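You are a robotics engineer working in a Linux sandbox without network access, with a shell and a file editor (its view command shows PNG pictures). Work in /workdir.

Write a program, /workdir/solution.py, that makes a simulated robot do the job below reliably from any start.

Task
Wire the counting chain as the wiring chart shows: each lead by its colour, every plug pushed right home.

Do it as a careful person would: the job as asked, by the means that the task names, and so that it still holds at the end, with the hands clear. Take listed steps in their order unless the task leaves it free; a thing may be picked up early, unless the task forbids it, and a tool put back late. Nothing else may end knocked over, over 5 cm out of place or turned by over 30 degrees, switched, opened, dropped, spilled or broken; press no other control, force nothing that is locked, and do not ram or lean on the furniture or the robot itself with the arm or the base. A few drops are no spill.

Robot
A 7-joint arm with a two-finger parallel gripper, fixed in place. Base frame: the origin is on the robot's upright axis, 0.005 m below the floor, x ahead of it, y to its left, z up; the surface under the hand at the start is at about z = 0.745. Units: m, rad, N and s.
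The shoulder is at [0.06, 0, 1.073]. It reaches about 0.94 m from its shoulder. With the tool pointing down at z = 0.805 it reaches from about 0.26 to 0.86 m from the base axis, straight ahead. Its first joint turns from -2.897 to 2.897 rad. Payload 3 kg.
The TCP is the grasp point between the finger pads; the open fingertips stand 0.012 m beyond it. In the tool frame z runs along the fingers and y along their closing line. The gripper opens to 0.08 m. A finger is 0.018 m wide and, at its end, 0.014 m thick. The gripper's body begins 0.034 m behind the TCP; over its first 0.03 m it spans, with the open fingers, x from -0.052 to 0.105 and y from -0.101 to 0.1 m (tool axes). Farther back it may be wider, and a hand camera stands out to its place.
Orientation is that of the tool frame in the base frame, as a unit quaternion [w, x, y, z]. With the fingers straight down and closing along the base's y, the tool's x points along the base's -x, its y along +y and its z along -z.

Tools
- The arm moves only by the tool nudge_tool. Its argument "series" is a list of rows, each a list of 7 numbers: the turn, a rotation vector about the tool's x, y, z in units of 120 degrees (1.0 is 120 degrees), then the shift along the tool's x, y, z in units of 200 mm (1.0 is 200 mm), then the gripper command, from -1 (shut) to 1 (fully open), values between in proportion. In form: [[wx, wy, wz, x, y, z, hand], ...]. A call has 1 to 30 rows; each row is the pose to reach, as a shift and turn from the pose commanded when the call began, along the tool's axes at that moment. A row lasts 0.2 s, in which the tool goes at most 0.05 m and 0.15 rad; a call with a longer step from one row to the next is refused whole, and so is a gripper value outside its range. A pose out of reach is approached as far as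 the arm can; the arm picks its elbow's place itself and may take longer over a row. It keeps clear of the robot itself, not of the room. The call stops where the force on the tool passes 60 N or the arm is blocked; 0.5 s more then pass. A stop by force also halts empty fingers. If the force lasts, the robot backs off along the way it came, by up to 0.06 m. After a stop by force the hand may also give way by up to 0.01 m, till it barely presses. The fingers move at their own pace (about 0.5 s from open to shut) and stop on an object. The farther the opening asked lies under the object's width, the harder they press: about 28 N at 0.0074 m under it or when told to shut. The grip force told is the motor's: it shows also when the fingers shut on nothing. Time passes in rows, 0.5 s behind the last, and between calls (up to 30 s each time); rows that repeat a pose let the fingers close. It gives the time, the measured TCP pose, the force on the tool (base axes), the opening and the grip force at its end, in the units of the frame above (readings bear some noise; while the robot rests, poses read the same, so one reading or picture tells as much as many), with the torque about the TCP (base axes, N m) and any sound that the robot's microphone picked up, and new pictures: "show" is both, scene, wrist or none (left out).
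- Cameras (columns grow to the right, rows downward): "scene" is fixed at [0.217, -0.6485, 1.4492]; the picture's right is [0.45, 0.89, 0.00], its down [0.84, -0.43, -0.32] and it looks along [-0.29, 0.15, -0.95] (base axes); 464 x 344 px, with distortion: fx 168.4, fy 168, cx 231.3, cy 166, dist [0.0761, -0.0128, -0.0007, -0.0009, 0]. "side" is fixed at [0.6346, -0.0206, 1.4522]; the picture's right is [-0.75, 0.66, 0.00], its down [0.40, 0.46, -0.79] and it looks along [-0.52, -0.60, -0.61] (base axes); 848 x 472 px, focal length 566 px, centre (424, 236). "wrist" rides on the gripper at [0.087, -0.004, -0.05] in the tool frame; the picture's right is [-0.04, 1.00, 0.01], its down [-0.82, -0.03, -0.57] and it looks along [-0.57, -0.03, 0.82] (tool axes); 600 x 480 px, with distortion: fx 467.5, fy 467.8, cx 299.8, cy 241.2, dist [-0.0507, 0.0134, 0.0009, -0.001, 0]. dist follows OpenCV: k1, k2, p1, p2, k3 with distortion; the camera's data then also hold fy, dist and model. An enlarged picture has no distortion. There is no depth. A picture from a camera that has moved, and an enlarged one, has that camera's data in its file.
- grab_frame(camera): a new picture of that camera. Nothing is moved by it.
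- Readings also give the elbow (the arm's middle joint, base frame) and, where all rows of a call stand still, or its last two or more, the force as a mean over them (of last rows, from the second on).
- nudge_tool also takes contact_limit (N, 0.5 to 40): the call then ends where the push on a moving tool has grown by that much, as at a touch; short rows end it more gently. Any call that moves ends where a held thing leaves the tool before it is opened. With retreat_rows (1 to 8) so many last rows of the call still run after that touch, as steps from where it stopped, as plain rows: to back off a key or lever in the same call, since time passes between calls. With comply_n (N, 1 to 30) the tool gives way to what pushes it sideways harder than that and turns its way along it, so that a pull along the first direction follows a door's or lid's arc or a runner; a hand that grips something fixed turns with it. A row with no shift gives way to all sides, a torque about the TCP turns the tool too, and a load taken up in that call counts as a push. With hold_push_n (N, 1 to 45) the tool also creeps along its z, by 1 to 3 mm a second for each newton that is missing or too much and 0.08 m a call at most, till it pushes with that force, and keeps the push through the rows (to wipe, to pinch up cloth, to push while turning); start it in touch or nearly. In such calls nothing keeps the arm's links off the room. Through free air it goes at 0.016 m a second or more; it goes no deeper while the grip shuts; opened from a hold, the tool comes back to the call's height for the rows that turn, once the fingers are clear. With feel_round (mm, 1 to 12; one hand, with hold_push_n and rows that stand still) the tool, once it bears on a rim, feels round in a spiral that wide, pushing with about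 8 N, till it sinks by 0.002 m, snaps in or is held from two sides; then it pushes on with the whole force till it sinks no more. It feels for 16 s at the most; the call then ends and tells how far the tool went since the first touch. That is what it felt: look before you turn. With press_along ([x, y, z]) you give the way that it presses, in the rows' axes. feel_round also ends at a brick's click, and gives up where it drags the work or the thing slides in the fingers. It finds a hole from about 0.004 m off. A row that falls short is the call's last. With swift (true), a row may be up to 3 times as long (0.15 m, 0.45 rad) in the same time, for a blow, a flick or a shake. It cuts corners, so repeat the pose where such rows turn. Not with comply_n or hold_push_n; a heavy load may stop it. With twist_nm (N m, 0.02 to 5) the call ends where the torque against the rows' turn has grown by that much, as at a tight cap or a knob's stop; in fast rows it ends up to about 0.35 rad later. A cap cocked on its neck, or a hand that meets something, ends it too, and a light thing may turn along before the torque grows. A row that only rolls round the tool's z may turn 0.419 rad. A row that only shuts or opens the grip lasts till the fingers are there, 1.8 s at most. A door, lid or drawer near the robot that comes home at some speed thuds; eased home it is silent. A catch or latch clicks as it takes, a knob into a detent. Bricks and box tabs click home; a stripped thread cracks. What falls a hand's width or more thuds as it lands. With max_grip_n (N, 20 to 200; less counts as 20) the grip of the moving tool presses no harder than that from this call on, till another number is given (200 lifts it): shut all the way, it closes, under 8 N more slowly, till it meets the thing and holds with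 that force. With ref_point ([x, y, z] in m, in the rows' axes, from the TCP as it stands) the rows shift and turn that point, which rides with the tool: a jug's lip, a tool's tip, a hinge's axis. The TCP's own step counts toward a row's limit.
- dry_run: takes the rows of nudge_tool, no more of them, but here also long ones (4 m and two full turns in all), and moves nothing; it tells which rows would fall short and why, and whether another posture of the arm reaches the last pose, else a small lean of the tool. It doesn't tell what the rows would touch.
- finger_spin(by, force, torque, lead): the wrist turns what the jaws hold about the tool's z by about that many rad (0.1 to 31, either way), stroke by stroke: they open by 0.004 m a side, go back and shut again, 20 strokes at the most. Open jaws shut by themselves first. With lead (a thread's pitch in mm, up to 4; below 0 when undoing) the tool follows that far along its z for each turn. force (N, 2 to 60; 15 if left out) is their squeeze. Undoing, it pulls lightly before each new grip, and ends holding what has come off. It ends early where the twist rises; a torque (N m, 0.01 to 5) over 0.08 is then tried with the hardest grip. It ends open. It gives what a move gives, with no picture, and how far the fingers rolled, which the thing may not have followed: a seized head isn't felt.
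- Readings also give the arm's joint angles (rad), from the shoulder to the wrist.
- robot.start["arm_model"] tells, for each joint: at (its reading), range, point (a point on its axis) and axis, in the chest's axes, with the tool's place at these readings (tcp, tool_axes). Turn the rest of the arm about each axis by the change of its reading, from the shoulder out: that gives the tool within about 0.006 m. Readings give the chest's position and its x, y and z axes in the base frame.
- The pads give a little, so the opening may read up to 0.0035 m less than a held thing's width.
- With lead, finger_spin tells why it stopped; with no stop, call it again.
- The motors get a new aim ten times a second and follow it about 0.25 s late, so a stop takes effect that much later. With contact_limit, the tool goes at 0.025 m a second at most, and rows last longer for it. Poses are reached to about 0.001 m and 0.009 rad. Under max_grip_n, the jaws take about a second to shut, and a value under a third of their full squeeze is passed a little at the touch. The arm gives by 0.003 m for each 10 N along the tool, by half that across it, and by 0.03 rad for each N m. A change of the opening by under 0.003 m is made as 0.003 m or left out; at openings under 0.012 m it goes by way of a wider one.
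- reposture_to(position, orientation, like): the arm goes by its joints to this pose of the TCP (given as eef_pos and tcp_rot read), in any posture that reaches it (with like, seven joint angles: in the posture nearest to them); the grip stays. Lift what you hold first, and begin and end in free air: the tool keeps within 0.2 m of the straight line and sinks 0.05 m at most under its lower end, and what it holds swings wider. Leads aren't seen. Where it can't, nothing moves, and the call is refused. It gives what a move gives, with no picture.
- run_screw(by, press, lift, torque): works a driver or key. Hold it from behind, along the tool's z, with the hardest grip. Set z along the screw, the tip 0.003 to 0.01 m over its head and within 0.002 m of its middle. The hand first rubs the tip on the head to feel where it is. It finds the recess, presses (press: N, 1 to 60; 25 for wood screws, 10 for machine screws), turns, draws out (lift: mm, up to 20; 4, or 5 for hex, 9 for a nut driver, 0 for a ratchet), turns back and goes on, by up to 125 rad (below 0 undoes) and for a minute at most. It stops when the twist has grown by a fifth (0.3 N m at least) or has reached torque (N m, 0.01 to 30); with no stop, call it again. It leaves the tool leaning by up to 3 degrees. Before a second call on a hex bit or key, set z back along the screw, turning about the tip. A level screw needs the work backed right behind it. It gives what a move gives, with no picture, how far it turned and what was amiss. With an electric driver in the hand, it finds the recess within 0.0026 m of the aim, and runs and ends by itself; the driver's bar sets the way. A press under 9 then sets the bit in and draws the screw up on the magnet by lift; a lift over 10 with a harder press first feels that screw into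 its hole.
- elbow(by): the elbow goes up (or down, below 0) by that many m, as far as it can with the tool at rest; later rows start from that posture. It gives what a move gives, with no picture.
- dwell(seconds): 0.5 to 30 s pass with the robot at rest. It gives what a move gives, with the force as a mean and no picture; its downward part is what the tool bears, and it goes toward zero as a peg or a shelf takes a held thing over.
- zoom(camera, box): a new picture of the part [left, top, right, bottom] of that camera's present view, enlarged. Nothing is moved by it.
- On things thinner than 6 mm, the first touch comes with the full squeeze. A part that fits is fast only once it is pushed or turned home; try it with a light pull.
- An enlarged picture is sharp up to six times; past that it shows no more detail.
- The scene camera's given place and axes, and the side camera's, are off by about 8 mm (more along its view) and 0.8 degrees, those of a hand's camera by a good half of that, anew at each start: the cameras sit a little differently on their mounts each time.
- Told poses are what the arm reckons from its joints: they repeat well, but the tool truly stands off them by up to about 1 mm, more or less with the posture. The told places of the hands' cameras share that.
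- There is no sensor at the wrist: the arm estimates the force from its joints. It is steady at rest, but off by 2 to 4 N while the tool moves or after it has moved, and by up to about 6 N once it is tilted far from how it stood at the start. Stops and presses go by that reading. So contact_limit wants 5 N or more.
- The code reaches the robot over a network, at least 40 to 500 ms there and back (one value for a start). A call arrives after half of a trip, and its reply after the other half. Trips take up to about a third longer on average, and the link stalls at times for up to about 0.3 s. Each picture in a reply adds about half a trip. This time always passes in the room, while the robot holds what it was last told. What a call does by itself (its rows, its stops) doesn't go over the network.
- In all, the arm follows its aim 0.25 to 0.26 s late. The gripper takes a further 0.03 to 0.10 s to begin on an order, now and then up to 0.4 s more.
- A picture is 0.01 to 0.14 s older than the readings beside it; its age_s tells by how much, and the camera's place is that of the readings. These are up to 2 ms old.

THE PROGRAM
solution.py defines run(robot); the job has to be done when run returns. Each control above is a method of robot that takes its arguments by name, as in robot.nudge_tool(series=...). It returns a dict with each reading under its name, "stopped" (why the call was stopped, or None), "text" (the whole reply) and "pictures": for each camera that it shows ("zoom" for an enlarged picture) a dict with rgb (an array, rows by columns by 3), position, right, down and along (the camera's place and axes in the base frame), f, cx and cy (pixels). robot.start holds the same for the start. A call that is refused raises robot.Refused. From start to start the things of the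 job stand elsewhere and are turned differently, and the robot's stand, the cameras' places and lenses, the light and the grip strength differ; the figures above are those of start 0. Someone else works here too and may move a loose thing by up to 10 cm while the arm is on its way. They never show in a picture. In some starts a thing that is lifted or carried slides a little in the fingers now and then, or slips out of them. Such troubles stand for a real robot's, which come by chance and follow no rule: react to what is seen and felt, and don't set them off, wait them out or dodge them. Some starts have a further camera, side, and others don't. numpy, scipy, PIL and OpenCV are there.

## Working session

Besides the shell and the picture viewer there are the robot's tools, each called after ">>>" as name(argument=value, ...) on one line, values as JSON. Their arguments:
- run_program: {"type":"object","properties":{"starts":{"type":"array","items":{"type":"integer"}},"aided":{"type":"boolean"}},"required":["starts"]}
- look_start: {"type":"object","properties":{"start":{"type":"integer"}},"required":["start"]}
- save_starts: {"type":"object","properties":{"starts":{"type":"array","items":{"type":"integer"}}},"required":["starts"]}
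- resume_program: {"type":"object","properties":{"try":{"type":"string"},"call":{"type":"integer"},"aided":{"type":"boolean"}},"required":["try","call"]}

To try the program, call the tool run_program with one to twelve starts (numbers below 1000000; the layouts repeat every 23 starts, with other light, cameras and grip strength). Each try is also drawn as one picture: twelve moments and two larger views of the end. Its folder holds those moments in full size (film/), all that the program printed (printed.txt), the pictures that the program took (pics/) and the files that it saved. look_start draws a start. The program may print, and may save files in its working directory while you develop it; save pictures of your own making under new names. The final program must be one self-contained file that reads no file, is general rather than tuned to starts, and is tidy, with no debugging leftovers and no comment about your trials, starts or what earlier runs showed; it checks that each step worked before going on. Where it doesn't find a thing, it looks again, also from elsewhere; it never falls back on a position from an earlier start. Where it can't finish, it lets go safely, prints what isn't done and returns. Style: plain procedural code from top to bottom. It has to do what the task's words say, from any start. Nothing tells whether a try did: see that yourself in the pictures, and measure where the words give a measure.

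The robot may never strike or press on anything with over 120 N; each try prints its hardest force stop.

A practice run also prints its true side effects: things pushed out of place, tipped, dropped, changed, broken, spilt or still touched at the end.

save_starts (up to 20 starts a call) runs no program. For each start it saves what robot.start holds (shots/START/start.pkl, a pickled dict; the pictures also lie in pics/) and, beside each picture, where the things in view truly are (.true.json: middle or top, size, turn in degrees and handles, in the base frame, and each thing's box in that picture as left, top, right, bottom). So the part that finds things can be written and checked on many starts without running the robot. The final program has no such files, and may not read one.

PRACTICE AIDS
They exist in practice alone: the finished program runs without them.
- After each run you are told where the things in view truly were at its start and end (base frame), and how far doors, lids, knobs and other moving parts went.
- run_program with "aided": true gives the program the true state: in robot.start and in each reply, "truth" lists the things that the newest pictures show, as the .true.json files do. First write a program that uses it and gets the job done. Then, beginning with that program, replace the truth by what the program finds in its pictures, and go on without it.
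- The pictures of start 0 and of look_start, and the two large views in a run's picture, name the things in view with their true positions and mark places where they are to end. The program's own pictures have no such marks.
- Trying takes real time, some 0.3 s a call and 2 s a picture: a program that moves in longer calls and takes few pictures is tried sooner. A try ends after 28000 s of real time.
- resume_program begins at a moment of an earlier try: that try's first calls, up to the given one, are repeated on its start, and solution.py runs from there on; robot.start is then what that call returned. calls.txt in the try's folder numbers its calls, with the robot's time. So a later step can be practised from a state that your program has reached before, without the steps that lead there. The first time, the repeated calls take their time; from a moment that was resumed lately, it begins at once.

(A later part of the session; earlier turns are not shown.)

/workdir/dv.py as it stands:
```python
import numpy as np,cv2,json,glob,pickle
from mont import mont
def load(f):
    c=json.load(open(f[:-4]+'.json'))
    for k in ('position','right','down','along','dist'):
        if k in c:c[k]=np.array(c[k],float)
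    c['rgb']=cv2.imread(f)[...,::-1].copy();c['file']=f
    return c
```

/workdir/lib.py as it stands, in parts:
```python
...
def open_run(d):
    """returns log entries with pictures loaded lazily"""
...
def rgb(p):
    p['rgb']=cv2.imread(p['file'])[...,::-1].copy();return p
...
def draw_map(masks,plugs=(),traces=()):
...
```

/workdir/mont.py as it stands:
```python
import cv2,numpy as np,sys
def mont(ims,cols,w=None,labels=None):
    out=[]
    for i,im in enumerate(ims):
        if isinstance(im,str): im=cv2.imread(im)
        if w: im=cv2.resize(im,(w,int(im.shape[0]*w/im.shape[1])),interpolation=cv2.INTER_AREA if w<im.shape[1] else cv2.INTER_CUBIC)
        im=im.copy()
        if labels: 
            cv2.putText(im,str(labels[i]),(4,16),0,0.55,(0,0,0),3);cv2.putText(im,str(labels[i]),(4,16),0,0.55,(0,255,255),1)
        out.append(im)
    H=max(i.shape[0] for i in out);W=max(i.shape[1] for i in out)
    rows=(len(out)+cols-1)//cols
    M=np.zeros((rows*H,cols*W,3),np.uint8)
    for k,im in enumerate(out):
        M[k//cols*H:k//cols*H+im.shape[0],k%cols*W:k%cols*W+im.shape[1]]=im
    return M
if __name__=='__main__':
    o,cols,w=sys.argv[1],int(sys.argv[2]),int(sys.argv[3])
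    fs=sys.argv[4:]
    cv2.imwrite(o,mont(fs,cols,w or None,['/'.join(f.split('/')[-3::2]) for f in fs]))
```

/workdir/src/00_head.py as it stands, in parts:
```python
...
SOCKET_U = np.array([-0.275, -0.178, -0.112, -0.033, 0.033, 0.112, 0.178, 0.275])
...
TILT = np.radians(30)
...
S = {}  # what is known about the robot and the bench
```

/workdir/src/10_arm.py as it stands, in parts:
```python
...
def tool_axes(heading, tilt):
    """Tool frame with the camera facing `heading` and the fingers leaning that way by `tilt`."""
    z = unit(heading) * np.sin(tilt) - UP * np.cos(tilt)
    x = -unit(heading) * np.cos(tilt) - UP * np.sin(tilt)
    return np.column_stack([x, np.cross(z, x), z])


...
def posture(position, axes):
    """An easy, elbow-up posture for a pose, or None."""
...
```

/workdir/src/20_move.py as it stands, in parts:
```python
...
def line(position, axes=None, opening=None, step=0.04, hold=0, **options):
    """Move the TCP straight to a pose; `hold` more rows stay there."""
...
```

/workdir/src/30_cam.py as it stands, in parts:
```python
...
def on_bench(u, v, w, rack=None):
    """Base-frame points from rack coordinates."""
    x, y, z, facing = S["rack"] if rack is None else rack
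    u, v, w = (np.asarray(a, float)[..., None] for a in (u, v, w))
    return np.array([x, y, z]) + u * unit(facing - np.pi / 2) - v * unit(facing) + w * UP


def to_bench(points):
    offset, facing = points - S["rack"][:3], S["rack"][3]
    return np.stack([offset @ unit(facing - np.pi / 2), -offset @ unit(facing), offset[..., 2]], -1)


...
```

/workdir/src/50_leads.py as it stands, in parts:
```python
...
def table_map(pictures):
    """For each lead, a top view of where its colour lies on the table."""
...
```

View /workdir/runs/009_start22/film.png

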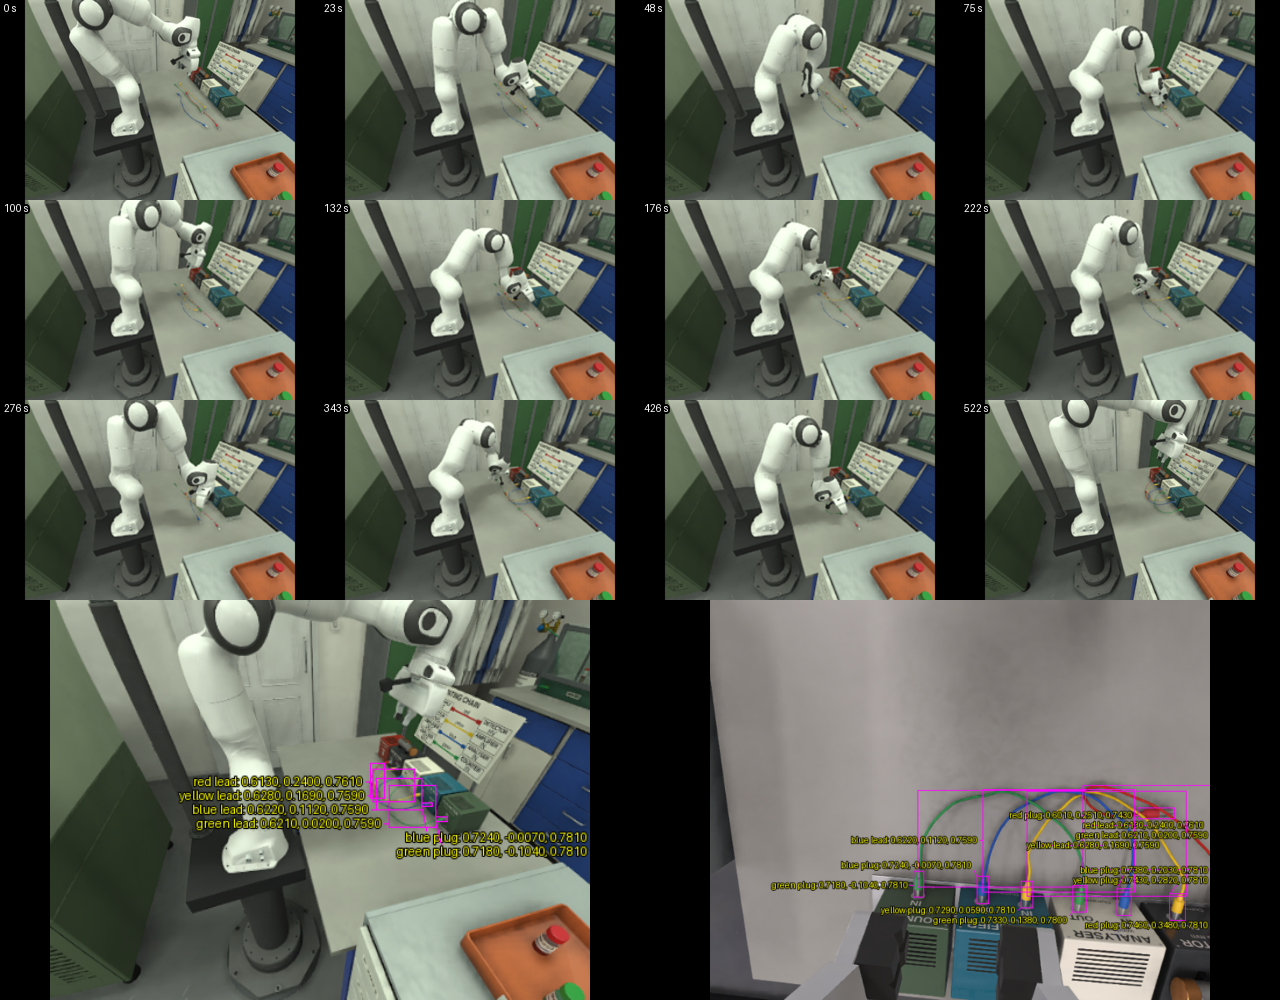

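```bash
cd /workdir && cat > steps.sh <<'E'
#!/bin/bash
# compact view of a run: steps and anomalies
awk '/^[0-9]/{n=$1} /# STEP/{printf "\n%s:%s", n, substr($0,10)} /# snap/{printf " SNAP%s", substr($0,10)} /# no close|# hover None/{printf " [%s]", substr($0,6)} /# touch/{if ($3>0.002) printf " [touch %s]", $3} /REFUSED/{printf " [REFUSED]"} /stopped/&&!/as much as was asked/{printf " [%s STOP %s]", n, substr($0,index($0,"stopped"),90)} /heard/&&!/snap/{printf " [%s %s]", n, substr($0,index($0,"heard"),30)} /# NOTE/{printf " [%s]", substr($0,11)} /real time/{printf "\n%s\n",$0}' $1/dev.txt
E
chmod +x steps.sh; for s in 22 0 3; do ./steps.sh runs/009_start$s; done
```

```text
33: yellow 5 draw cost 1.7487 s 25 from [0.1394, 0.088] head -51 tilt 0.45 open 0.0241 to [0.1394, 0.228] 0
53: yellow 5 SNAP [0.0002, 0.0278, -0.0007] 20.3602
84: yellow 2 SNAP [-0.0005, 0.0274, 0.0] 19.2111
116: blue 3 SNAP [-0.0004, 0.0285, 0.001] 12.1437
152: blue 6 SNAP [0.0001, 0.0293, 0.0004] 16.612
183: green 4 SNAP [-0.0008, 0.027, 0.0002] 26.1807
216: green 7 draw cost 0.25 s 25 from [0.2202, 0.1618] head -44 tilt 0.0 open 0.014 to [0.2402, 0.1964] 17
235: green 7 SNAP [0.0006, 0.0297, -0.0006] 17.4853
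264: red 1 SNAP [-0.0009, 0.0293, 0.0002] 15.0804
real time 582 cpu 22

32: green 7 draw cost 0.65 s 55 from [0.0295, 0.1223] head -57 tilt 0.0 open 0.014 to [0.0088, 0.1996] -15
51: red 0 draw cost 1.6619 s 15 from [-0.1038, 0.0767] head -42 tilt 0.45 open 0.0241 to [-0.0883, 0.1347] 36
71: yellow 5 draw cost 2.5328 s 35 from [0.1257, 0.0422] head -20 tilt 0.45 open 0.0453 to [0.0895, 0.1774] -15
92: yellow 2 draw cost 0.7978 s 25 from [-0.1818, 0.0754] head 24 tilt 0.0 open 0.0297 to [-0.1973, 0.1333] -11
110: yellow 5 SNAP [-0.0002, 0.0288, -0.0003] 15.0579
141: yellow 2 SNAP [-0.0, 0.027, 0.0005] 20.195
171: green 4 SNAP [0.0003, 0.0288, -0.0002] 16.7334
202: green 7 SNAP [-0.0, 0.0272, 0.0005] 12.1004
240: blue 3 SNAP [-0.0001, 0.0275, 0.0005] 24.0395
285: red 0 [no close-up False None]
302: blue 6 draw cost 2.773 s 25 from [0.2114, 0.2798] head -89 tilt 0.0 open 0.0214 to [0.1535, 0.2953] -77
332: blue 6 SNAP [0.0003, 0.0297, -0.0001] 20.7003
373: red 0 draw cost 1.6166 s 25 from [-0.083, 0.1558] head -28 tilt 0.0 open 0.014 to [0.0382, 0.2258] 60
402: red 1 draw cost 1.7094 s 35 from [0.0233, 0.2242] head -105 tilt 0.0 open 0.0297 to [-0.0806, 0.2842] -60
421: red 0 draw cost 1.6895 s 35 from [-0.0861, 0.2967] head -84 tilt 0.0 open 0.0214 to [-0.2407, 0.3381] -75
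440: red 1 draw cost 0.5808 s 45 from [-0.063, 0.173] head -65 tilt 0.0 open 0.014 to [-0.1196, 0.2296] -45
469: red 1 SNAP [-0.0, 0.0287, -0.0003] 14.7102
508: red 0 SNAP [-0.0001, 0.0281, -0.0004] 15.8905
real time 899 cpu 49

31: yellow 5 draw cost 0.6962 s 25 from [0.1157, 0.0681] head -13 tilt 0.0 open 0.0214 to [0.0898, 0.1646] -15
50: red 0 draw cost 1.7139 s 25 from [-0.0436, 0.078] head 40 tilt 0.45 open 0.0337 to [-0.0436, 0.138] 6
66: red 0 draw cost 1.2802 s 15 from [-0.0569, 0.069] head 29 tilt 0.45 open 0.0241 to [-0.0673, 0.1077] 17
87: yellow 5 SNAP [-0.0004, 0.0281, -0.0008] 9.8841
116: yellow 2 SNAP [-0.0002, 0.0276, -0.0005] 11.642
145: blue 6 SNAP [-0.0006, 0.0278, -0.0011] 17.5482
178: blue 3 SNAP [-0.0004, 0.0284, -0.0014] 23.8431
214: green 4 SNAP [-0.0001, 0.0282, -0.0006] 9.724
247: green 7 draw cost 1.6215 s 35 from [0.153, 0.2098] head -99 tilt 0.0 open 0.0214 to [0.113, 0.2791] -30
266: green 7 [REFUSED] [REFUSED] [REFUSED]
361: green 7 [REFUSED] [REFUSED] SNAP [-0.0006, 0.0272, -0.0005] 7.3559
395: red 1 draw cost 1.6619 s 25 from [0.2616, 0.098] head 55 tilt 0.45 open 0.0241 to [0.2409, 0.1753] -16
418: red 1 draw cost 1.68 s 55 from [0.2252, 0.1629] head 40 tilt 0.0 open 0.014 to [0.1262, 0.2619] -45
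437: red 1 SNAP [-0.0005, 0.0292, -0.0014] 15.7141
473: red 0 draw cost 0.997 s 65 from [-0.013, 0.1096] head 21 tilt 0.0 open 0.014 to [-0.0823, 0.1496] -60 [489 STOP stopped: the force on the tool passed its limit at 103 N (the readings are from after the ]
493: red 0 SNAP [-0.0009, 0.0281, -0.002] 27.8442
real time 1113 cpu 32
```

```bash
cd /workdir && grep -n -A24 '^473 ' runs/009_start3/dev.txt | cut -d- -f2- | cut -c1-330; echo; grep -A75 '^266 ' runs/009_start3/dev.txt | cut -c1-200
```

```text
599:473 grab_ look<overview<survey_table  
   # red 0 [-0.0537, 0.0243] 24 reach False crowd 0.1952 fail 0 cable 79 cost None
   # STEP red 0 draw cost 0.997 s 65 from [-0.013, 0.1096] head 21 tilt 0.0 open 0.014 to [-0.0823, 0.1496] -60
474 repos travel<look_down_at<draw_clear t=869.3 p=[91.4, 166.2, 296.2] F=[-0.6, -0.3, 2.2] w=27.0 dq=0.06 dp=1.2  
475 repos travel<look_down_at<draw_clear t=871.2 p=[-14.6, 100.3, 160.0] F=[-1.9, -0.7, 1.5] w=27.0 dq=0.03 dp=0.9  
476 grab_ look<look_down_at<draw_clear  
477 repos travel<draw_clear<run t=874.7 p=[-12.8, 109.6, 160.2] F=[-1.3, -0.2, 0.1] w=27.0 dq=0.00 dp=0.2  
478 nudge line<draw_clear<run t=876.4 p=[-13.0, 109.6, 69.2] F=[-1.0, -0.3, 0.2] w=14.1  
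479 nudge line<touch_down<draw_clear t=877.7 p=[-12.9, 109.6, 29.8] F=[0.2, -0.8, 1.0] w=14.1  
480 nudge line<touch_down<draw_clear t=880.4 p=[-12.8, 110.1, 12.4] F=[-0.6, 1.3, 4.8] w=14.1  
   # touch 0.0001
481 nudge line<touch_down<draw_clear t=881.7 p=[-12.8, 110.1, 12.4] F=[-1.1, -0.1, 0.1] w=14.1  
482 nudge line<draw_clear<run t=883.9 p=[-12.8, 110.1, 12.5] F=[-1.1, -0.1, -0.1] w=1.9  
483 nudge line<draw_clear<run t=885.3 p=[-13.1, 109.9, 29.7] F=[-1.0, 0.3, 0.5] w=1.9  
484 nudge line<draw_clear<run t=887.0 p=[-47.9, 129.2, 30.4] F=[1.2, -1.0, 0.4] w=1.9  
485 nudge line<draw_clear<run t=889.5 p=[-82.0, 150.0, 30.3] F=[-1.3, -0.7, 0.3] w=1.9  
486 nudge line<draw_clear<run t=891.4 p=[-82.4, 149.6, 18.5] F=[-2.9, -1.0, -0.4] w=1.9  
487 nudge line<draw_clear<run t=893.3 p=[-82.2, 148.2, 19.1] F=[-1.0, -4.1, 1.0] w=17.1  
488 nudge line<rise<survey_table t=895.1 p=[-80.4, 140.0, 151.0] F=[-5.8, -31.0, -24.7] w=15.2  
489 repos travel<overview<survey_table t=896.6 p=[-95.0, 140.1, 170.4] F=[-3.4, 4.9, 3.4] w=14.8 dq=0.93 dp=296.6 the force on the tool passed its limit at 103 N (the readings are from after the stop); the commanded pose is now the measured one stops so far: 1, the hardest at 103 N | stopped: the force on the tool passed its lim
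490 repos travel<overview<survey_table t=898.9 p=[-202.9, 287.2, 436.5] F=[-0.1, 0.6, 1.0] w=14.8 dq=0.07 dp=0.4  stops so far: 1, the hardest at 103 N
491 grab_ look<overview<survey_table  
492 repos travel<overview<survey_table t=901.8 p=[197.4, 232.9, 430.9] F=[-2.9, -0.5, 1.0] w=14.8 dq=0.01 dp=0.5  stops so far: 1, the hardest at 103 N
493 grab_ look<overview<survey_table  
   # red 0 [-0.0196, 0.0953] -23 reach True crowd 0.0 fail 0 cable 79 cost 0.748

266 grab_ look<overview<survey_table  
   # red 0 [-0.1278, 0.0665] 82 reach False crowd 1.0 fail 0 cable 78 cost None
   # red 1 [0.3159, 0.1031] -97 reach False crowd 0.0 fail 0 cable 78 cost None
   # green 7 [0.1755, 0.2495] -59 reach True crowd 0.0 fail 0 cable 75 cost 0.7979
   # STEP green 7
267 repos travel<look_down_at<pick_up t=486.9 p=[-14.7, 235.4, 295.3] F=[-1.0, -0.3, 0.5] w=17.9 dq=0.11 dp=0.5  
268 repos travel<look_down_at<pick_up t=488.9 p=[173.6, 239.8, 160.2] F=[-1.2, 0.5, 1.4] w=17.9 dq=0.01 dp=0.6  
269 grab_ look<look_down_at<pick_up  
270 repos travel<pick_up<plug_in t=491.8 p=[167.3, 248.5, 159.7] F=[-2.0, -0.8, 0.1] w=17.9 dq=0.11 dp=0.6  
271 repos travel<pick_up<plug_in t=494.8 p=[160.7, 258.1, 159.9] F=[0.6, -2.9, -0.5] w=17.9 dq=0.18 dp=0.9  
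   # above [0.1753, 0.2498, 0.007] -59.3536 1.0
272 nudge line<pick_up<plug_in t=498.7 p=[161.2, 258.0, 74.3] F=[0.0, 0.2, 0.5] w=22.8  
273 grab_ look<pick_up<plug_in  
   # hover [0.1754, 0.2499, 0.0071] -59.3799 1.028 0.95
274 nudge line<touch_down<pick_up t=500.8 p=[161.3, 258.0, 33.1] F=[0.2, -2.7, 1.3] w=22.8  
275 nudge line<touch_down<pick_up t=503.5 p=[160.8, 258.1, 15.4] F=[-2.0, -2.5, 2.5] w=22.8 stopped in row 8: the force on the tool changed by as much as was asked; the commanded pose now lies on the 
   # touch 0.0002
276 nudge line<touch_down<pick_up t=504.6 p=[161.9, 257.3, 15.6] F=[0.1, -2.2, 1.2] w=22.8  
277 nudge line<pick_up<plug_in t=506.6 p=[161.8, 257.3, 15.5] F=[-0.0, -2.3, 0.9] w=12.9  
278 nudge line<carry_to<plug_in t=507.9 p=[162.2, 257.4, 39.8] F=[0.4, -2.0, 1.9] w=12.9  
279 nudge line<carry_to<plug_in t=509.3 p=[162.0, 257.5, 74.5] F=[0.2, -1.8, -0.2] w=12.9  
280 repos travel<carry_to<plug_in t=511.5 p=[218.2, 196.2, 74.5] F=[0.6, -0.8, -1.4] w=12.9 dq=0.01 dp=0.4  
280 reposture_to REFUSED it found no way there; nothing moved
281 nudge line<travel<carry_to t=513.4 p=[232.1, 180.5, 75.5] F=[0.8, -2.0, -2.1] w=12.9  
281 reposture_to REFUSED it found no way there; nothing moved
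282 nudge line<travel<carry_to t=515.3 p=[246.0, 166.0, 75.3] F=[1.4, -1.3, -1.3] w=12.9  
282 reposture_to REFUSED it found no way there; nothing moved
283 nudge line<travel<carry_to t=517.3 p=[273.6, 135.0, 75.5] F=[2.9, -2.9, 0.4] w=12.9  
284 nudge line<carry_to<plug_in t=518.8 p=[272.5, 94.2, 72.6] F=[1.8, -2.4, -0.8] w=12.9  out of reach, approached as far as the arm can: row 3 (row 3: joint 1, 6 at its end (1 is at the shoulder); sh
285 nudge line<push_home<plug_in t=520.2 p=[270.5, 86.3, 56.6] F=[1.2, -1.8, -1.5] w=12.9  
286 nudge line<push_home<plug_in t=522.6 p=[270.5, 75.8, 56.2] F=[0.3, -0.1, -1.2] w=12.9  
287 nudge line<push_home<plug_in t=523.8 p=[270.5, 75.8, 56.3] F=[0.4, 0.6, -1.7] w=12.9  out of reach, approached as far as the arm can: row 1 (row 1: joint 1, 6 at its end (1 is at the shoulder); sh
288 nudge line<push_home<plug_in t=525.4 p=[270.1, 73.3, 56.4] F=[0.7, -2.1, -1.0] w=12.9  
289 nudge line<push_home<plug_in t=527.9 p=[270.3, 69.6, 56.3] F=[-0.5, -2.1, -0.4] w=12.9  
290 nudge line<push_home<plug_in t=529.4 p=[270.4, 67.4, 56.1] F=[0.2, -2.1, 0.3] w=12.9  
291 nudge line<push_home<plug_in t=531.3 p=[270.0, 64.5, 56.4] F=[0.6, -2.9, -0.1] w=12.9  
292 nudge line<push_home<plug_in t=533.0 p=[269.6, 61.5, 56.7] F=[0.5, -1.4, -0.8] w=12.9  
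293 nudge line<push_home<plug_in t=534.9 p=[269.3, 58.9, 56.7] F=[1.6, -2.2, -0.2] w=12.9  
294 nudge line<push_home<plug_in t=536.1 p=[269.3, 58.9, 56.8] F=[1.7, -1.9, -0.1] w=12.9  out of reach, approached as far as the arm can: row 1 (row 1: joint 1, 6 at its end (1 is at the shoulder); s
295 nudge line<push_home<plug_in t=538.9 p=[268.6, 93.2, 56.9] F=[1.3, -3.5, -0.2] w=12.9  
296 nudge line<push_home<plug_in t=540.3 p=[268.7, 93.2, 60.1] F=[0.2, -2.1, -0.8] w=12.9  
297 nudge line<push_home<plug_in t=542.5 p=[269.1, 83.0, 60.6] F=[0.1, -2.2, -0.2] w=12.9  
298 nudge line<push_home<plug_in t=544.4 p=[269.0, 79.8, 60.4] F=[0.7, -1.4, -0.2] w=12.9  
299 nudge line<push_home<plug_in t=545.9 p=[268.8, 77.5, 60.7] F=[0.9, -1.6, -0.3] w=12.9  
300 nudge line<push_home<plug_in t=547.6 p=[268.9, 73.7, 60.7] F=[-0.5, -1.9, -0.1] w=12.9  
301 nudge line<push_home<plug_in t=549.1 p=[268.8, 70.6, 60.7] F=[0.6, -1.7, -0.9] w=12.9  
302 nudge line<push_home<plug_in t=550.8 p=[269.1, 68.3, 60.8] F=[0.6, -1.1, -0.9] w=12.9  
303 nudge line<push_home<plug_in t=552.4 p=[268.9, 65.4, 60.7] F=[1.1, -2.7, -0.2] w=12.9  
304 nudge line<push_home<plug_in t=554.2 p=[269.0, 62.0, 60.9] F=[1.0, -0.9, -2.3] w=12.9  
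305 nudge line<push_home<plug_in t=555.8 p=[269.5, 59.2, 60.9] F=[1.4, -1.9, 0.3] w=12.9  
306 nudge line<push_home<plug_in t=558.6 p=[268.4, 93.5, 60.7] F=[2.5, -2.5, -0.6] w=12.9  
307 nudge line<push_home<plug_in t=559.8 p=[268.9, 93.7, 52.3] F=[0.9, -3.2, 1.0] w=12.9  
308 nudge line<push_home<plug_in t=562.0 p=[269.4, 83.0, 52.6] F=[0.3, -1.8, -1.5] w=12.9  
309 nudge line<push_home<plug_in t=563.9 p=[269.6, 80.0, 52.5] F=[1.0, -2.2, 0.6] w=12.9  
310 nudge line<push_home<plug_in t=565.4 p=[269.1, 76.6, 52.7] F=[0.2, -1.2, -0.5] w=12.9  
311 nudge line<push_home<plug_in t=567.1 p=[269.4, 73.9, 52.7] F=[0.2, -1.3, -0.2] w=12.9  
312 nudge line<push_home<plug_in t=568.7 p=[269.8, 71.0, 52.9] F=[-0.1, -2.2, -0.3] w=12.9  
313 nudge line<push_home<plug_in t=570.4 p=[269.3, 67.5, 52.8] F=[1.5, -0.9, -1.1] w=12.9  
314 nudge line<push_home<plug_in t=572.0 p=[269.3, 64.8, 52.8] F=[0.7, -2.9, -1.1] w=12.9  
315 nudge line<push_home<plug_in t=573.7 p=[269.6, 61.9, 53.0] F=[-1.8, -3.7, -1.8] w=12.9  
316 nudge line<push_home<plug_in t=576.1 p=[268.3, 58.5, 52.9] F=[0.6, -2.0, -1.0] w=12.9  
317 nudge line<push_home<plug_in t=578.9 p=[268.1, 94.4, 52.7] F=[2.1, -2.8, -0.5] w=12.9  
318 nudge line<push_home<plug_in t=580.1 p=[271.7, 94.2, 56.9] F=[0.5, -1.8, -1.7] w=12.9  
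319 nudge line<push_home<plug_in t=582.3 p=[272.0, 83.1, 56.9] F=[0.5, -2.5, 0.1] w=12.9  
320 nudge line<push_home<plug_in t=584.0 p=[272.1, 80.3, 56.6] F=[-0.4, -1.5, 1.0] w=12.9  
321 nudge line<push_home<plug_in t=585.6 p=[272.2, 77.2, 56.8] F=[1.8, -0.9, -1.2] w=12.9  
322 nudge line<push_home<plug_in t=587.5 p=[272.0, 74.4, 57.0] F=[1.1, -1.8, -0.0] w=12.9  
323 nudge line<push_home<plug_in t=589.0 p=[271.8, 70.9, 57.1] F=[1.4, -0.9, 0.1] w=12.9  
324 nudge line<push_home<plug_in t=590.8 p=[272.7, 68.3, 57.2] F=[2.2, -3.0, 0.8] w=12.9  
325 nudge line<push_home<plug_in t=592.4 p=[272.6, 65.1, 57.2] F=[-0.7, -2.1, -1.1] w=12.9  
326 nudge line<push_home<plug_in t=594.2 p=[272.1, 62.7, 57.1] F=[0.3, -0.4, 0.2] w=12.9  
327 nudge line<push_home<plug_in t=596.5 p=[272.8, 59.3, 57.5] F=[0.7, -2.2, -0.8] w=12.9  
328 nudge line<push_home<plug_in t=599.3 p=[272.8, 93.5, 56.4] F=[-0.2, -2.6, -2.8] w=12.9  
329 nudge line<push_home<plug_in t=600.5 p=[264.7, 93.1, 56.3] F=[0.2, -1.7, -1.9] w=12.9  
330 nudge line<push_home<plug_in t=602.7 p=[265.4, 82.9, 56.7] F=[-1.5, -1.8, -1.1] w=12.9  
331 nudge line<push_home<plug_in t=604.5 p=[265.1, 79.5, 56.4] F=[1.1, -0.9, -0.0] w=12.9  
```

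```bash
cd /workdir && python3 - <<'E'
from lib import *
L,pics=open_run('runs/009_start3')
print(S['model']['range'])
for i in list(range(276,288))+list(range(372,384)):
    n,kw,r,st=L['log'][i]
    if 'joint angles' in r: print(i+1,n,np.round(r['joint angles'],2),np.round(kw.get('like',[]),2),(to_bench(np.array(r['eef_pos']))*1000).round())
print(L['log'][283][2]['text'])
print(to_bench(S['shoulder']))
for v in (.135,.08,.026):
    print(posture(on_bench(.275,v,.06),tool_axes(S['rack'][3],TILT)))
print([(p['call'],p['file'][-14:]) for p in pics if p['call']>465])
E
grep -A12 '^37[4] ' runs/009_start3/dev.txt | cut -c1-150
```

```text
[[-2.86234  2.86234]
 [-1.72788  1.72788]
 [-2.86234  2.86234]
 [ 0.10472  3.03687]
 [-2.86234  2.86234]
 [-0.57596  3.12414]
 [-3.64774  2.07694]]
277 nudge_tool [-2.05 -0.72  2.28  2.65 -0.04 -0.11  1.48] [] [162. 257.  15.]
278 nudge_tool [-1.97 -0.66  2.2   2.68 -0.05 -0.06  1.45] [] [162. 257.  40.]
279 nudge_tool [-1.83 -0.58  2.04  2.72 -0.05  0.02  1.41] [] [162. 258.  74.]
280 reposture_to [-2.43 -0.56  2.24  2.6  -0.56 -0.38  1.06] [-2.43 -0.56  2.24  2.6  -0.55 -0.38  1.05] [218. 196.  74.]
281 nudge_tool [-2.63 -0.57  2.33  2.52 -0.76 -0.46  0.97] [] [232. 181.  75.]
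282 nudge_tool [-2.75 -0.58  2.39  2.45 -0.86 -0.46  0.98] [] [246. 166.  75.]
283 nudge_tool [-2.85 -0.7   2.36  2.22 -1.21 -0.57  1.19] [] [274. 135.  75.]
284 nudge_tool [-2.86 -0.8   2.34  2.01 -1.39 -0.57  1.46] [] [273.  94.  73.]
285 nudge_tool [-2.86 -0.85  2.36  1.99 -1.33 -0.56  1.44] [] [270.  86.  57.]
286 nudge_tool [-2.86 -0.88  2.35  1.93 -1.38 -0.57  1.52] [] [270.  76.  56.]
287 nudge_tool [-2.86 -0.88  2.35  1.93 -1.38 -0.57  1.52] [] [270.  76.  56.]
288 nudge_tool [-2.87 -0.88  2.35  1.91 -1.39 -0.57  1.53] [] [270.  73.  56.]
373 nudge_tool [-1.08  0.73  0.74  2.25 -2.01  0.59  2.06] [] [286. 166.  15.]
374 nudge_tool [-1.1   0.65  0.76  2.28 -1.94  0.56  2.02] [] [286. 167.  40.]
375 nudge_tool [-1.13  0.54  0.8   2.32 -1.83  0.51  1.95] [] [286. 167.  75.]
376 reposture_to [-1.03  0.56  0.63  2.23 -1.98  0.22  1.71] [-1.03  0.56  0.63  2.24 -1.97  0.23  1.71] [280. 151.  75.]
377 reposture_to [-0.93  0.55  0.51  2.19 -2.02  0.1   1.66] [-0.91  0.55  0.48  2.18 -2.02  0.09  1.66] [279. 147.  76.]
378 nudge_tool [-0.92  0.57  0.49  2.17 -2.02  0.06  1.6 ] [] [278. 144.  75.]
379 nudge_tool [-0.89  0.58  0.46  2.14 -1.97  0.03  1.52] [] [275. 135.  76.]
380 nudge_tool [-0.77  0.72  0.4   1.97 -1.43  0.06  1.01] [] [275.  52.  70.]
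381 nudge_tool [-0.73  0.77  0.38  1.91 -1.47  0.05  1.04] [] [275.  44.  53.]
382 nudge_tool [-0.74  0.79  0.4   1.89 -1.41  0.08  0.98] [] [275.  36.  52.]
383 nudge_tool [-0.75  0.79  0.4   1.89 -1.4   0.08  0.96] [] [274.  33.  53.]
384 nudge_tool [-0.75  0.8   0.41  1.88 -1.39  0.09  0.95] [] [274.  32.  53.]
clock: 518.8
eef_pos: [0.6472, -0.138, 0.821]
tcp_rot: [0.259, 0.051, 0.964, -0.021]
force: [2.2, -2.0, -0.8]
torque: [0.27, 0.31, 0.04]
grip_width: 0.0129
finger_force: 55.4
joint angles: [-2.857, -0.805, 2.344, 2.012, -1.388, -0.571, 1.457]
elbow: [0.3331, 0.018, 1.2511]
out of reach, approached as far as the arm can: row 3 (row 3: joint 1, 6 at its end (1 is at the shoulder); short by 0.009 m and 0.017 rad)
joints allow a turn about the tool's z of: [0.524, -5.061]
chest position: [0.0001, 0.0001, 1.0729]
chest axes: [[1.0, 0.0, 0.0], [0.0, 1.0, 0.0], [0.0, 0.0, 1.0]]
[0.19737089 0.69251006 0.32436808]
[-0.41811956  0.52961401  0.11750649  2.42178392 -0.16704009 -0.32280453
 -0.05330326]
[-0.40239955  0.60702187  0.14247757  2.24178354 -0.08506722 -0.21781571
 -0.11214933]
[-0.36008376  0.69364759  0.13410402  2.04716876 -0.00460276 -0.11196048
 -0.16824537]
[(471, '/529_wrist.png'), (473, '/531_wrist.png'), (476, '/534_wrist.png'), (491, '/550_wrist.png'), (493, '/552_wrist.png'), (496, '/555_wrist.png'), (500, '/559_wrist.png'), (522, '/582_wrist.png'), (524, '/584_wrist.png')]
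374 nudge line<carry_to<plug_in t=683.8 p=[286.1, 167.0, 39.7] F=[1.8, -3.5, -0.4] w=12.9  
375 nudge line<carry_to<plug_in t=685.2 p=[285.5, 167.2, 75.4] F=[0.2, -4.3, 0.3] w=12.9  
376 repos travel<carry_to<plug_in t=686.9 p=[280.2, 151.4, 75.5] F=[0.3, -2.0, -0.9] w=12.9 dq=0.01 dp=0.4  
377 repos travel<carry_to<plug_in t=688.3 p=[278.7, 147.3, 75.7] F=[0.4, -3.9, -1.1] w=12.9 dq=0.02 dp=0.6  
377 reposture_to REFUSED it found no way there; nothing moved
378 nudge line<travel<carry_to t=690.1 p=[278.0, 143.6, 74.9] F=[0.1, -2.2, 0.1] w=12.9  
378 reposture_to REFUSED it found no way there; nothing moved
379 nudge line<travel<carry_to t=691.9 p=[274.9, 135.1, 75.7] F=[0.3, -0.5, 0.6] w=12.9  
380 nudge line<carry_to<plug_in t=693.9 p=[274.9, 52.0, 70.1] F=[0.6, -2.1, 0.5] w=12.9  
381 nudge line<push_home<plug_in t=695.2 p=[274.9, 44.2, 52.9] F=[-0.4, -1.7, -1.3] w=12.9  
382 nudge line<push_home<plug_in t=697.4 p=[274.6, 35.6, 52.5] F=[-0.9, 7.7, 1.4] w=12.9  
383 nudge line<push_home<plug_in t=699.1 p=[274.4, 32.9, 53.1] F=[-0.5, 7.5, 1.6] w=12.9  
384 nudge line<push_home<plug_in t=700.9 p=[274.4, 31.9, 53.3] F=[0.5, 13.1, 2.5] w=12.9  
```

```bash
cd /workdir && python3 - <<'E'
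from lib import *
L,pics=open_run('runs/009_start3')
for i in list(range(266,276))+list(range(361,373)):
    n,kw,r,st=L['log'][i]
    if 'joint angles' in r: print(i+1,n[:5],np.round(r['joint angles'],2),np.round(kw.get('like',[]),2),(to_bench(np.array(r['eef_pos']))*1000).round())
# big joint jumps in nudges over the three runs
for d in (22,0,3):
    L,pics=open_run(f'runs/009_start{d}');q=None
    for i,(n,kw,r,st) in enumerate(L['log']):
        if 'joint angles' in r:
            j=np.array(r['joint angles'])
            if n=='nudge_tool' and abs(j-q).max()>.45: print(d,i+1,st[1],q.round(2),j.round(2))
            q=j
E
python3 mont.py v/a.jpg 3 1500 runs/009_start3/pics/529_wrist.png runs/009_start3/pics/534_wrist.png runs/009_start3/pics/550_wrist.png; ls runs/009_start3/film
```

```text
267 repos [ 0.37  0.06 -0.08  2.03  0.13  1.33  0.37] [0.25 0.06 0.03 2.03 0.12 1.34 0.37] [-15. 235. 295.]
268 repos [-0.04  0.13 -0.01  2.32  0.02  0.99  0.04] [-0.06  0.13 -0.    2.32  0.02  0.99  0.04] [174. 240. 160.]
270 repos [-0.01 -0.04 -0.02  2.64 -0.14  0.46  0.74] [-0.12 -0.04  0.09  2.64 -0.14  0.46  0.74] [167. 248. 160.]
271 repos [-0.05 -0.06  0.09  2.66 -1.07  0.52  2.02] [-0.23 -0.06  0.27  2.66 -1.05  0.51  2.  ] [161. 258. 160.]
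272 nudge [-1.82 -0.58  2.04  2.72 -0.07  0.02  1.43] [] [161. 258.  74.]
274 nudge [-1.99 -0.68  2.22  2.68 -0.05 -0.07  1.47] [] [161. 258.  33.]
275 nudge [-2.04 -0.72  2.28  2.66 -0.04 -0.11  1.49] [] [161. 258.  15.]
276 nudge [-2.05 -0.72  2.28  2.66 -0.04 -0.11  1.48] [] [162. 257.  16.]
362 repos [ 0.18  0.14 -0.03  1.92  0.09  1.37  0.26] [0.13 0.14 0.02 1.93 0.09 1.37 0.27] [ 44. 188. 295.]
363 repos [-0.25  0.39 -0.02  1.93 -0.04  1.12 -0.14] [-0.26  0.39 -0.    1.93 -0.05  1.12 -0.13] [292. 143. 160.]
365 repos [-0.37  0.2   0.1   2.31 -0.11  0.52  0.38] [-0.37  0.2   0.09  2.31 -0.1   0.53  0.37] [288. 155. 160.]
366 repos [-0.26  0.16 -0.04  2.43 -0.44  0.28  0.82] [-0.35  0.16  0.05  2.43 -0.48  0.29  0.85] [287. 161. 160.]
367 repos [-0.16  0.16 -0.2   2.44 -1.21  0.18  1.57] [-0.22  0.16 -0.13  2.43 -1.22  0.19  1.58] [285. 167. 160.]
368 nudge [-0.46  0.4   0.1   2.29 -1.74  0.23  2.07] [] [284. 167.  75.]
370 nudge [-1.02  0.63  0.68  2.27 -1.95  0.52  2.06] [] [285. 166.  34.]
371 nudge [-1.08  0.73  0.74  2.25 -2.01  0.59  2.06] [] [285. 166.  15.]
372 nudge [-1.08  0.73  0.74  2.25 -2.01  0.59  2.06] [] [286. 166.  15.]
373 nudge [-1.08  0.73  0.74  2.25 -2.01  0.59  2.06] [] [286. 166.  15.]
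22 26 feel_table [ 0.46 -0.03 -0.04  2.71 -0.65  0.24  1.1 ] [ 0.22  0.45  0.11  2.44 -1.72  0.16  2.08]
22 28 rise [-0.07  0.52  0.39  2.43 -1.79  0.29  2.07] [-0.2  -0.04  0.63  2.72 -0.58  0.22  1.04]
22 45 draw_clear [ 0.75  0.64 -0.68  2.37 -0.78 -0.04  1.75] [ 0.79  0.68 -0.75  2.64 -0.59 -0.57  0.92]
22 48 rise [ 0.69  0.68 -0.63  2.64 -0.46 -0.57  0.78] [ 1.41  0.1  -1.37  2.8  -0.38 -0.13  0.52]
22 59 pick_up [ 0.12  0.1  -0.15  2.52 -1.21  0.37  1.89] [ 0.87  0.55 -0.92  2.46 -1.16 -0.03  2.07]
22 228 draw_clear [-0.15  0.47  0.04  2.38 -0.06  0.29  0.52] [-0.34  0.46  0.18  2.42 -0.28  0.28 -0.14]
0 63 draw_clear [-1.    0.7  -0.26  2.   -0.78  0.17  1.48] [-1.75  0.74  0.36  2.08 -1.1  -0.03  0.46]
0 66 rise [-1.71  0.77  0.31  2.06 -1.11 -0.05  0.48] [-2.19  0.55  0.88  2.22 -0.83  0.23  0.19]
0 338 pick_up [-1.68 -0.02 -0.02  2.62 -1.06  0.54  2.03] [-0.58  0.5  -1.08  2.64 -0.67  0.09  1.9 ]
0 385 draw_clear [-1.39  0.52  0.07  2.23 -0.08  0.4   0.35] [-1.74  0.47  0.27  2.37 -0.38  0.34 -0.68]
3 259 draw_clear [ 0.03  0.37  0.    2.52 -0.    0.25  1.58] [-0.12  0.33  0.16  2.62 -0.24  0.2   0.9 ]
3 272 pick_up [-0.05 -0.06  0.09  2.66 -1.07  0.52  2.02] [-1.82 -0.58  2.04  2.72 -0.07  0.02  1.43]
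3 351 put_down [-2.79 -0.85  2.3   2.03 -1.31 -0.58  1.44] [-2.77 -0.64  2.37  2.47 -0.86 -0.58  0.84]
3 354 rise [-2.86 -0.68  2.49  2.46 -0.72 -0.58  0.71] [-2.63 -0.01  2.21  2.69 -1.04 -0.13  0.77]
3 368 pick_up [-0.16  0.16 -0.2   2.44 -1.21  0.18  1.57] [-0.46  0.4   0.1   2.29 -1.74  0.23  2.07]
3 370 touch_down [-0.46  0.4   0.1   2.29 -1.74  0.23  2.07] [-1.02  0.63  0.68  2.27 -1.95  0.52  2.06]
3 380 carry_to [-0.89  0.58  0.46  2.14 -1.97  0.03  1.52] [-0.77  0.72  0.4   1.97 -1.43  0.06  1.01]
3 408 draw_clear [-0.48  0.56  0.32  2.22  1.14  0.15 -1.88] [ 0.19  0.6  -0.24  2.07  2.58 -0.09 -2.18]
3 411 rise [ 0.25  0.64 -0.28  2.08  2.51 -0.04 -2.07] [-0.28  0.33  0.27  2.09  2.45 -0.39 -2.18]
3 430 draw_clear [ 0.01  0.41 -0.06  2.44  0.07  0.29 -0.34] [ 0.38  0.36 -0.25  2.57  0.36  0.24  0.68]
3 485 draw_clear [ 0.36  0.66 -0.06  1.95  0.07  0.54  0.34] [ 0.63  0.67 -0.25  1.95  0.3   0.55  1.32]
00_0s.png
01_41s.png
02_82s.png
03_122s.png
04_173s.png
05_243s.png
06_302s.png
07_417s.png
08_572s.png
09_707s.png
10_829s.png
11_956s.png
```

View /workdir/v/a.jpg

```text
read_image /workdir/v/a.jpg failed: ret.returncode=1, ret.stderr=b'convert: the picture is 4500x1200 pixels; each side may be at most 4096\n'
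```

```bash
cd /workdir && python3 mont.py v/a.jpg 3 600 runs/009_start3/pics/529_wrist.png runs/009_start3/pics/534_wrist.png runs/009_start3/pics/550_wrist.png
```

```text
(no output)
```

View /workdir/v/a.jpg

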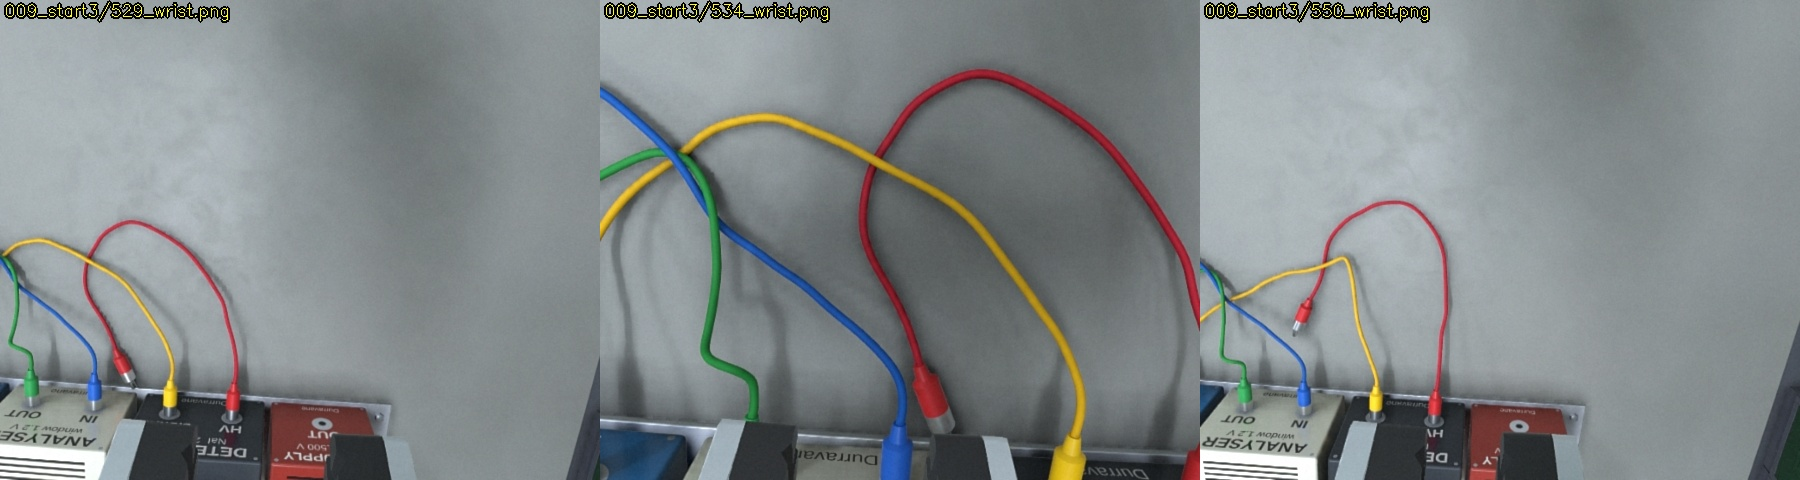

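```bash
cd /workdir && cat t_plan.py | head -30; python3 - <<'E'
from lib import *
ims=[];keep={}
for d in sorted(glob.glob('runs/00[678]_start*'),key=lambda d:int(d.split('start')[1])):
    L,pics=open_run(d)
    ps=[rgb(p) for p in pics if not any('rack' in s for s in p['stack'])]
    m=table_map(ps);keep[int(d.split('start')[1])]=d
    im=draw_map(m)[:400,150:1090].copy()
    for u in SOCKET_U: cv2.circle(im,(int(u*1000+470),0),8,(0,0,0),-1)
    cv2.line(im,(0,200),(940,200),(200,200,200),1);cv2.rectangle(im,(0,0),(939,399),(0,0,0),2)
    cv2.putText(im,d.split('start')[1],(10,385),0,1.5,(0,0,0),3)
    ims.append(cv2.resize(cv2.erode(im,np.ones((2,2))),None,fx=.45,fy=.45,interpolation=cv2.INTER_AREA))
while len(ims)%4: ims.append(ims[0]*0+255)
cv2.imwrite('v/a.png',np.vstack([np.hstack(ims[i:i+4]) for i in range(0,len(ims),4)]))
E
```

```text
from lib import *
for i in (3,17,18):
    L,pics=open_run(sorted(glob.glob(f'runs/00[678]_start{i}'))[-1]);S['rack'][2]-=.001
    S["plugged"], S["tried"], S["drawn"]={}, [], [];S["chart"] = dict(zip(HUES, CHART_ROWS))
    t=time.time();b=read_table([rgb(p) for p in pics[-2:]]);t1=time.time();st=choose_step(b);print(st[0]['colour'],st[1],t1-t,time.time()-t1)
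```

View /workdir/v/a.png

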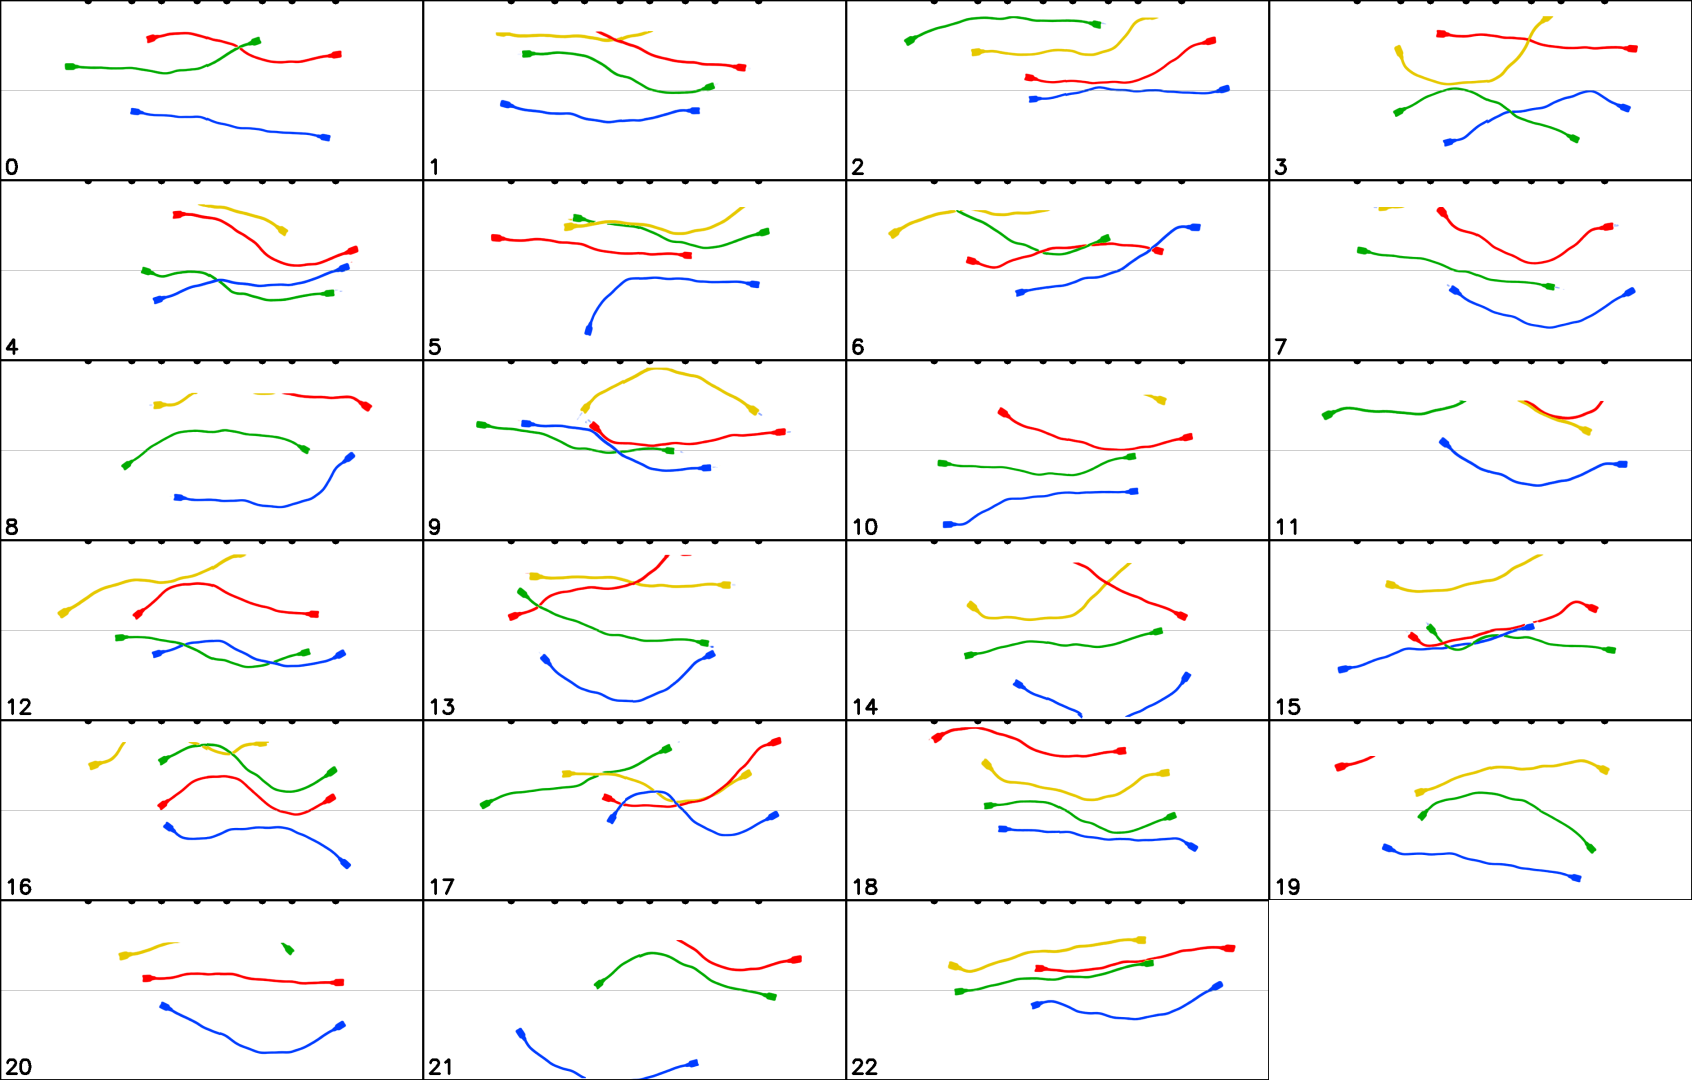

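```bash
cd /workdir && cat > story.py <<'E'
from lib import *
import re
def story(d,lo=0,hi=9999):
    L,pics=open_run(d);steps={};n=0
    for l in open(d+'/dev.txt'):
        if l[0].isdigit():n=int(l.split()[0])
        if '# STEP' in l:steps[n]=l[10:].strip()
    groups=[];prev=None
    for p in pics:
        if 'overview' in p['stack']:
            if prev is None or 'overview' not in prev['stack'] or prev['call'] in steps or p['call']-prev['call']>6:groups.append([])
            groups[-1].append(p)
        prev=p
    ims=[]
    for g in groups:
        c=g[-1]['call']
        if not lo<=c<=hi or (c not in steps and g is not groups[-1]):continue
        m=table_map([rgb(p) for p in g]);im=draw_map(m);s=steps.get(c,'end')
        q=[np.array(eval(x)) for x in re.findall(r'\[[^\]]*\]',s)]
        if len(q)>=2:cv2.arrowedLine(im,*[(x*1000+[620,0]).round().astype(int) for x in q[:2]],(0,0,0),2,tipLength=.1)
        im=im[:450,130:1110].copy()
        for u in SOCKET_U: cv2.circle(im,(int(u*1000+490),0),8,(0,0,0),-1)
        cv2.line(im,(0,200),(980,200),(200,200,200),1);cv2.rectangle(im,(0,0),(979,449),(0,0,0),2)
        cv2.putText(im,f"{d.split('start')[1]}/{c} {s[:13]}",(10,435),0,1.3,(0,0,0),2)
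        ims.append(cv2.resize(cv2.erode(im,np.ones((2,2))),None,fx=.36,fy=.36,interpolation=cv2.INTER_AREA))
        for p in g:p.pop('leads');p.pop('rgb')
    return ims
ims=[]
for a in sys.argv[1:]:
    a=a.split(':');ims+=story(a[0],*map(int,a[1:]))
while len(ims)%5: ims.append(ims[0]*0+255)
cv2.imwrite('v/a.png',np.vstack([np.hstack(ims[i:i+5]) for i in range(0,len(ims),5)]))
E
python3 story.py runs/009_start22 runs/009_start0 runs/009_start3; nproc
```

```text
2
```

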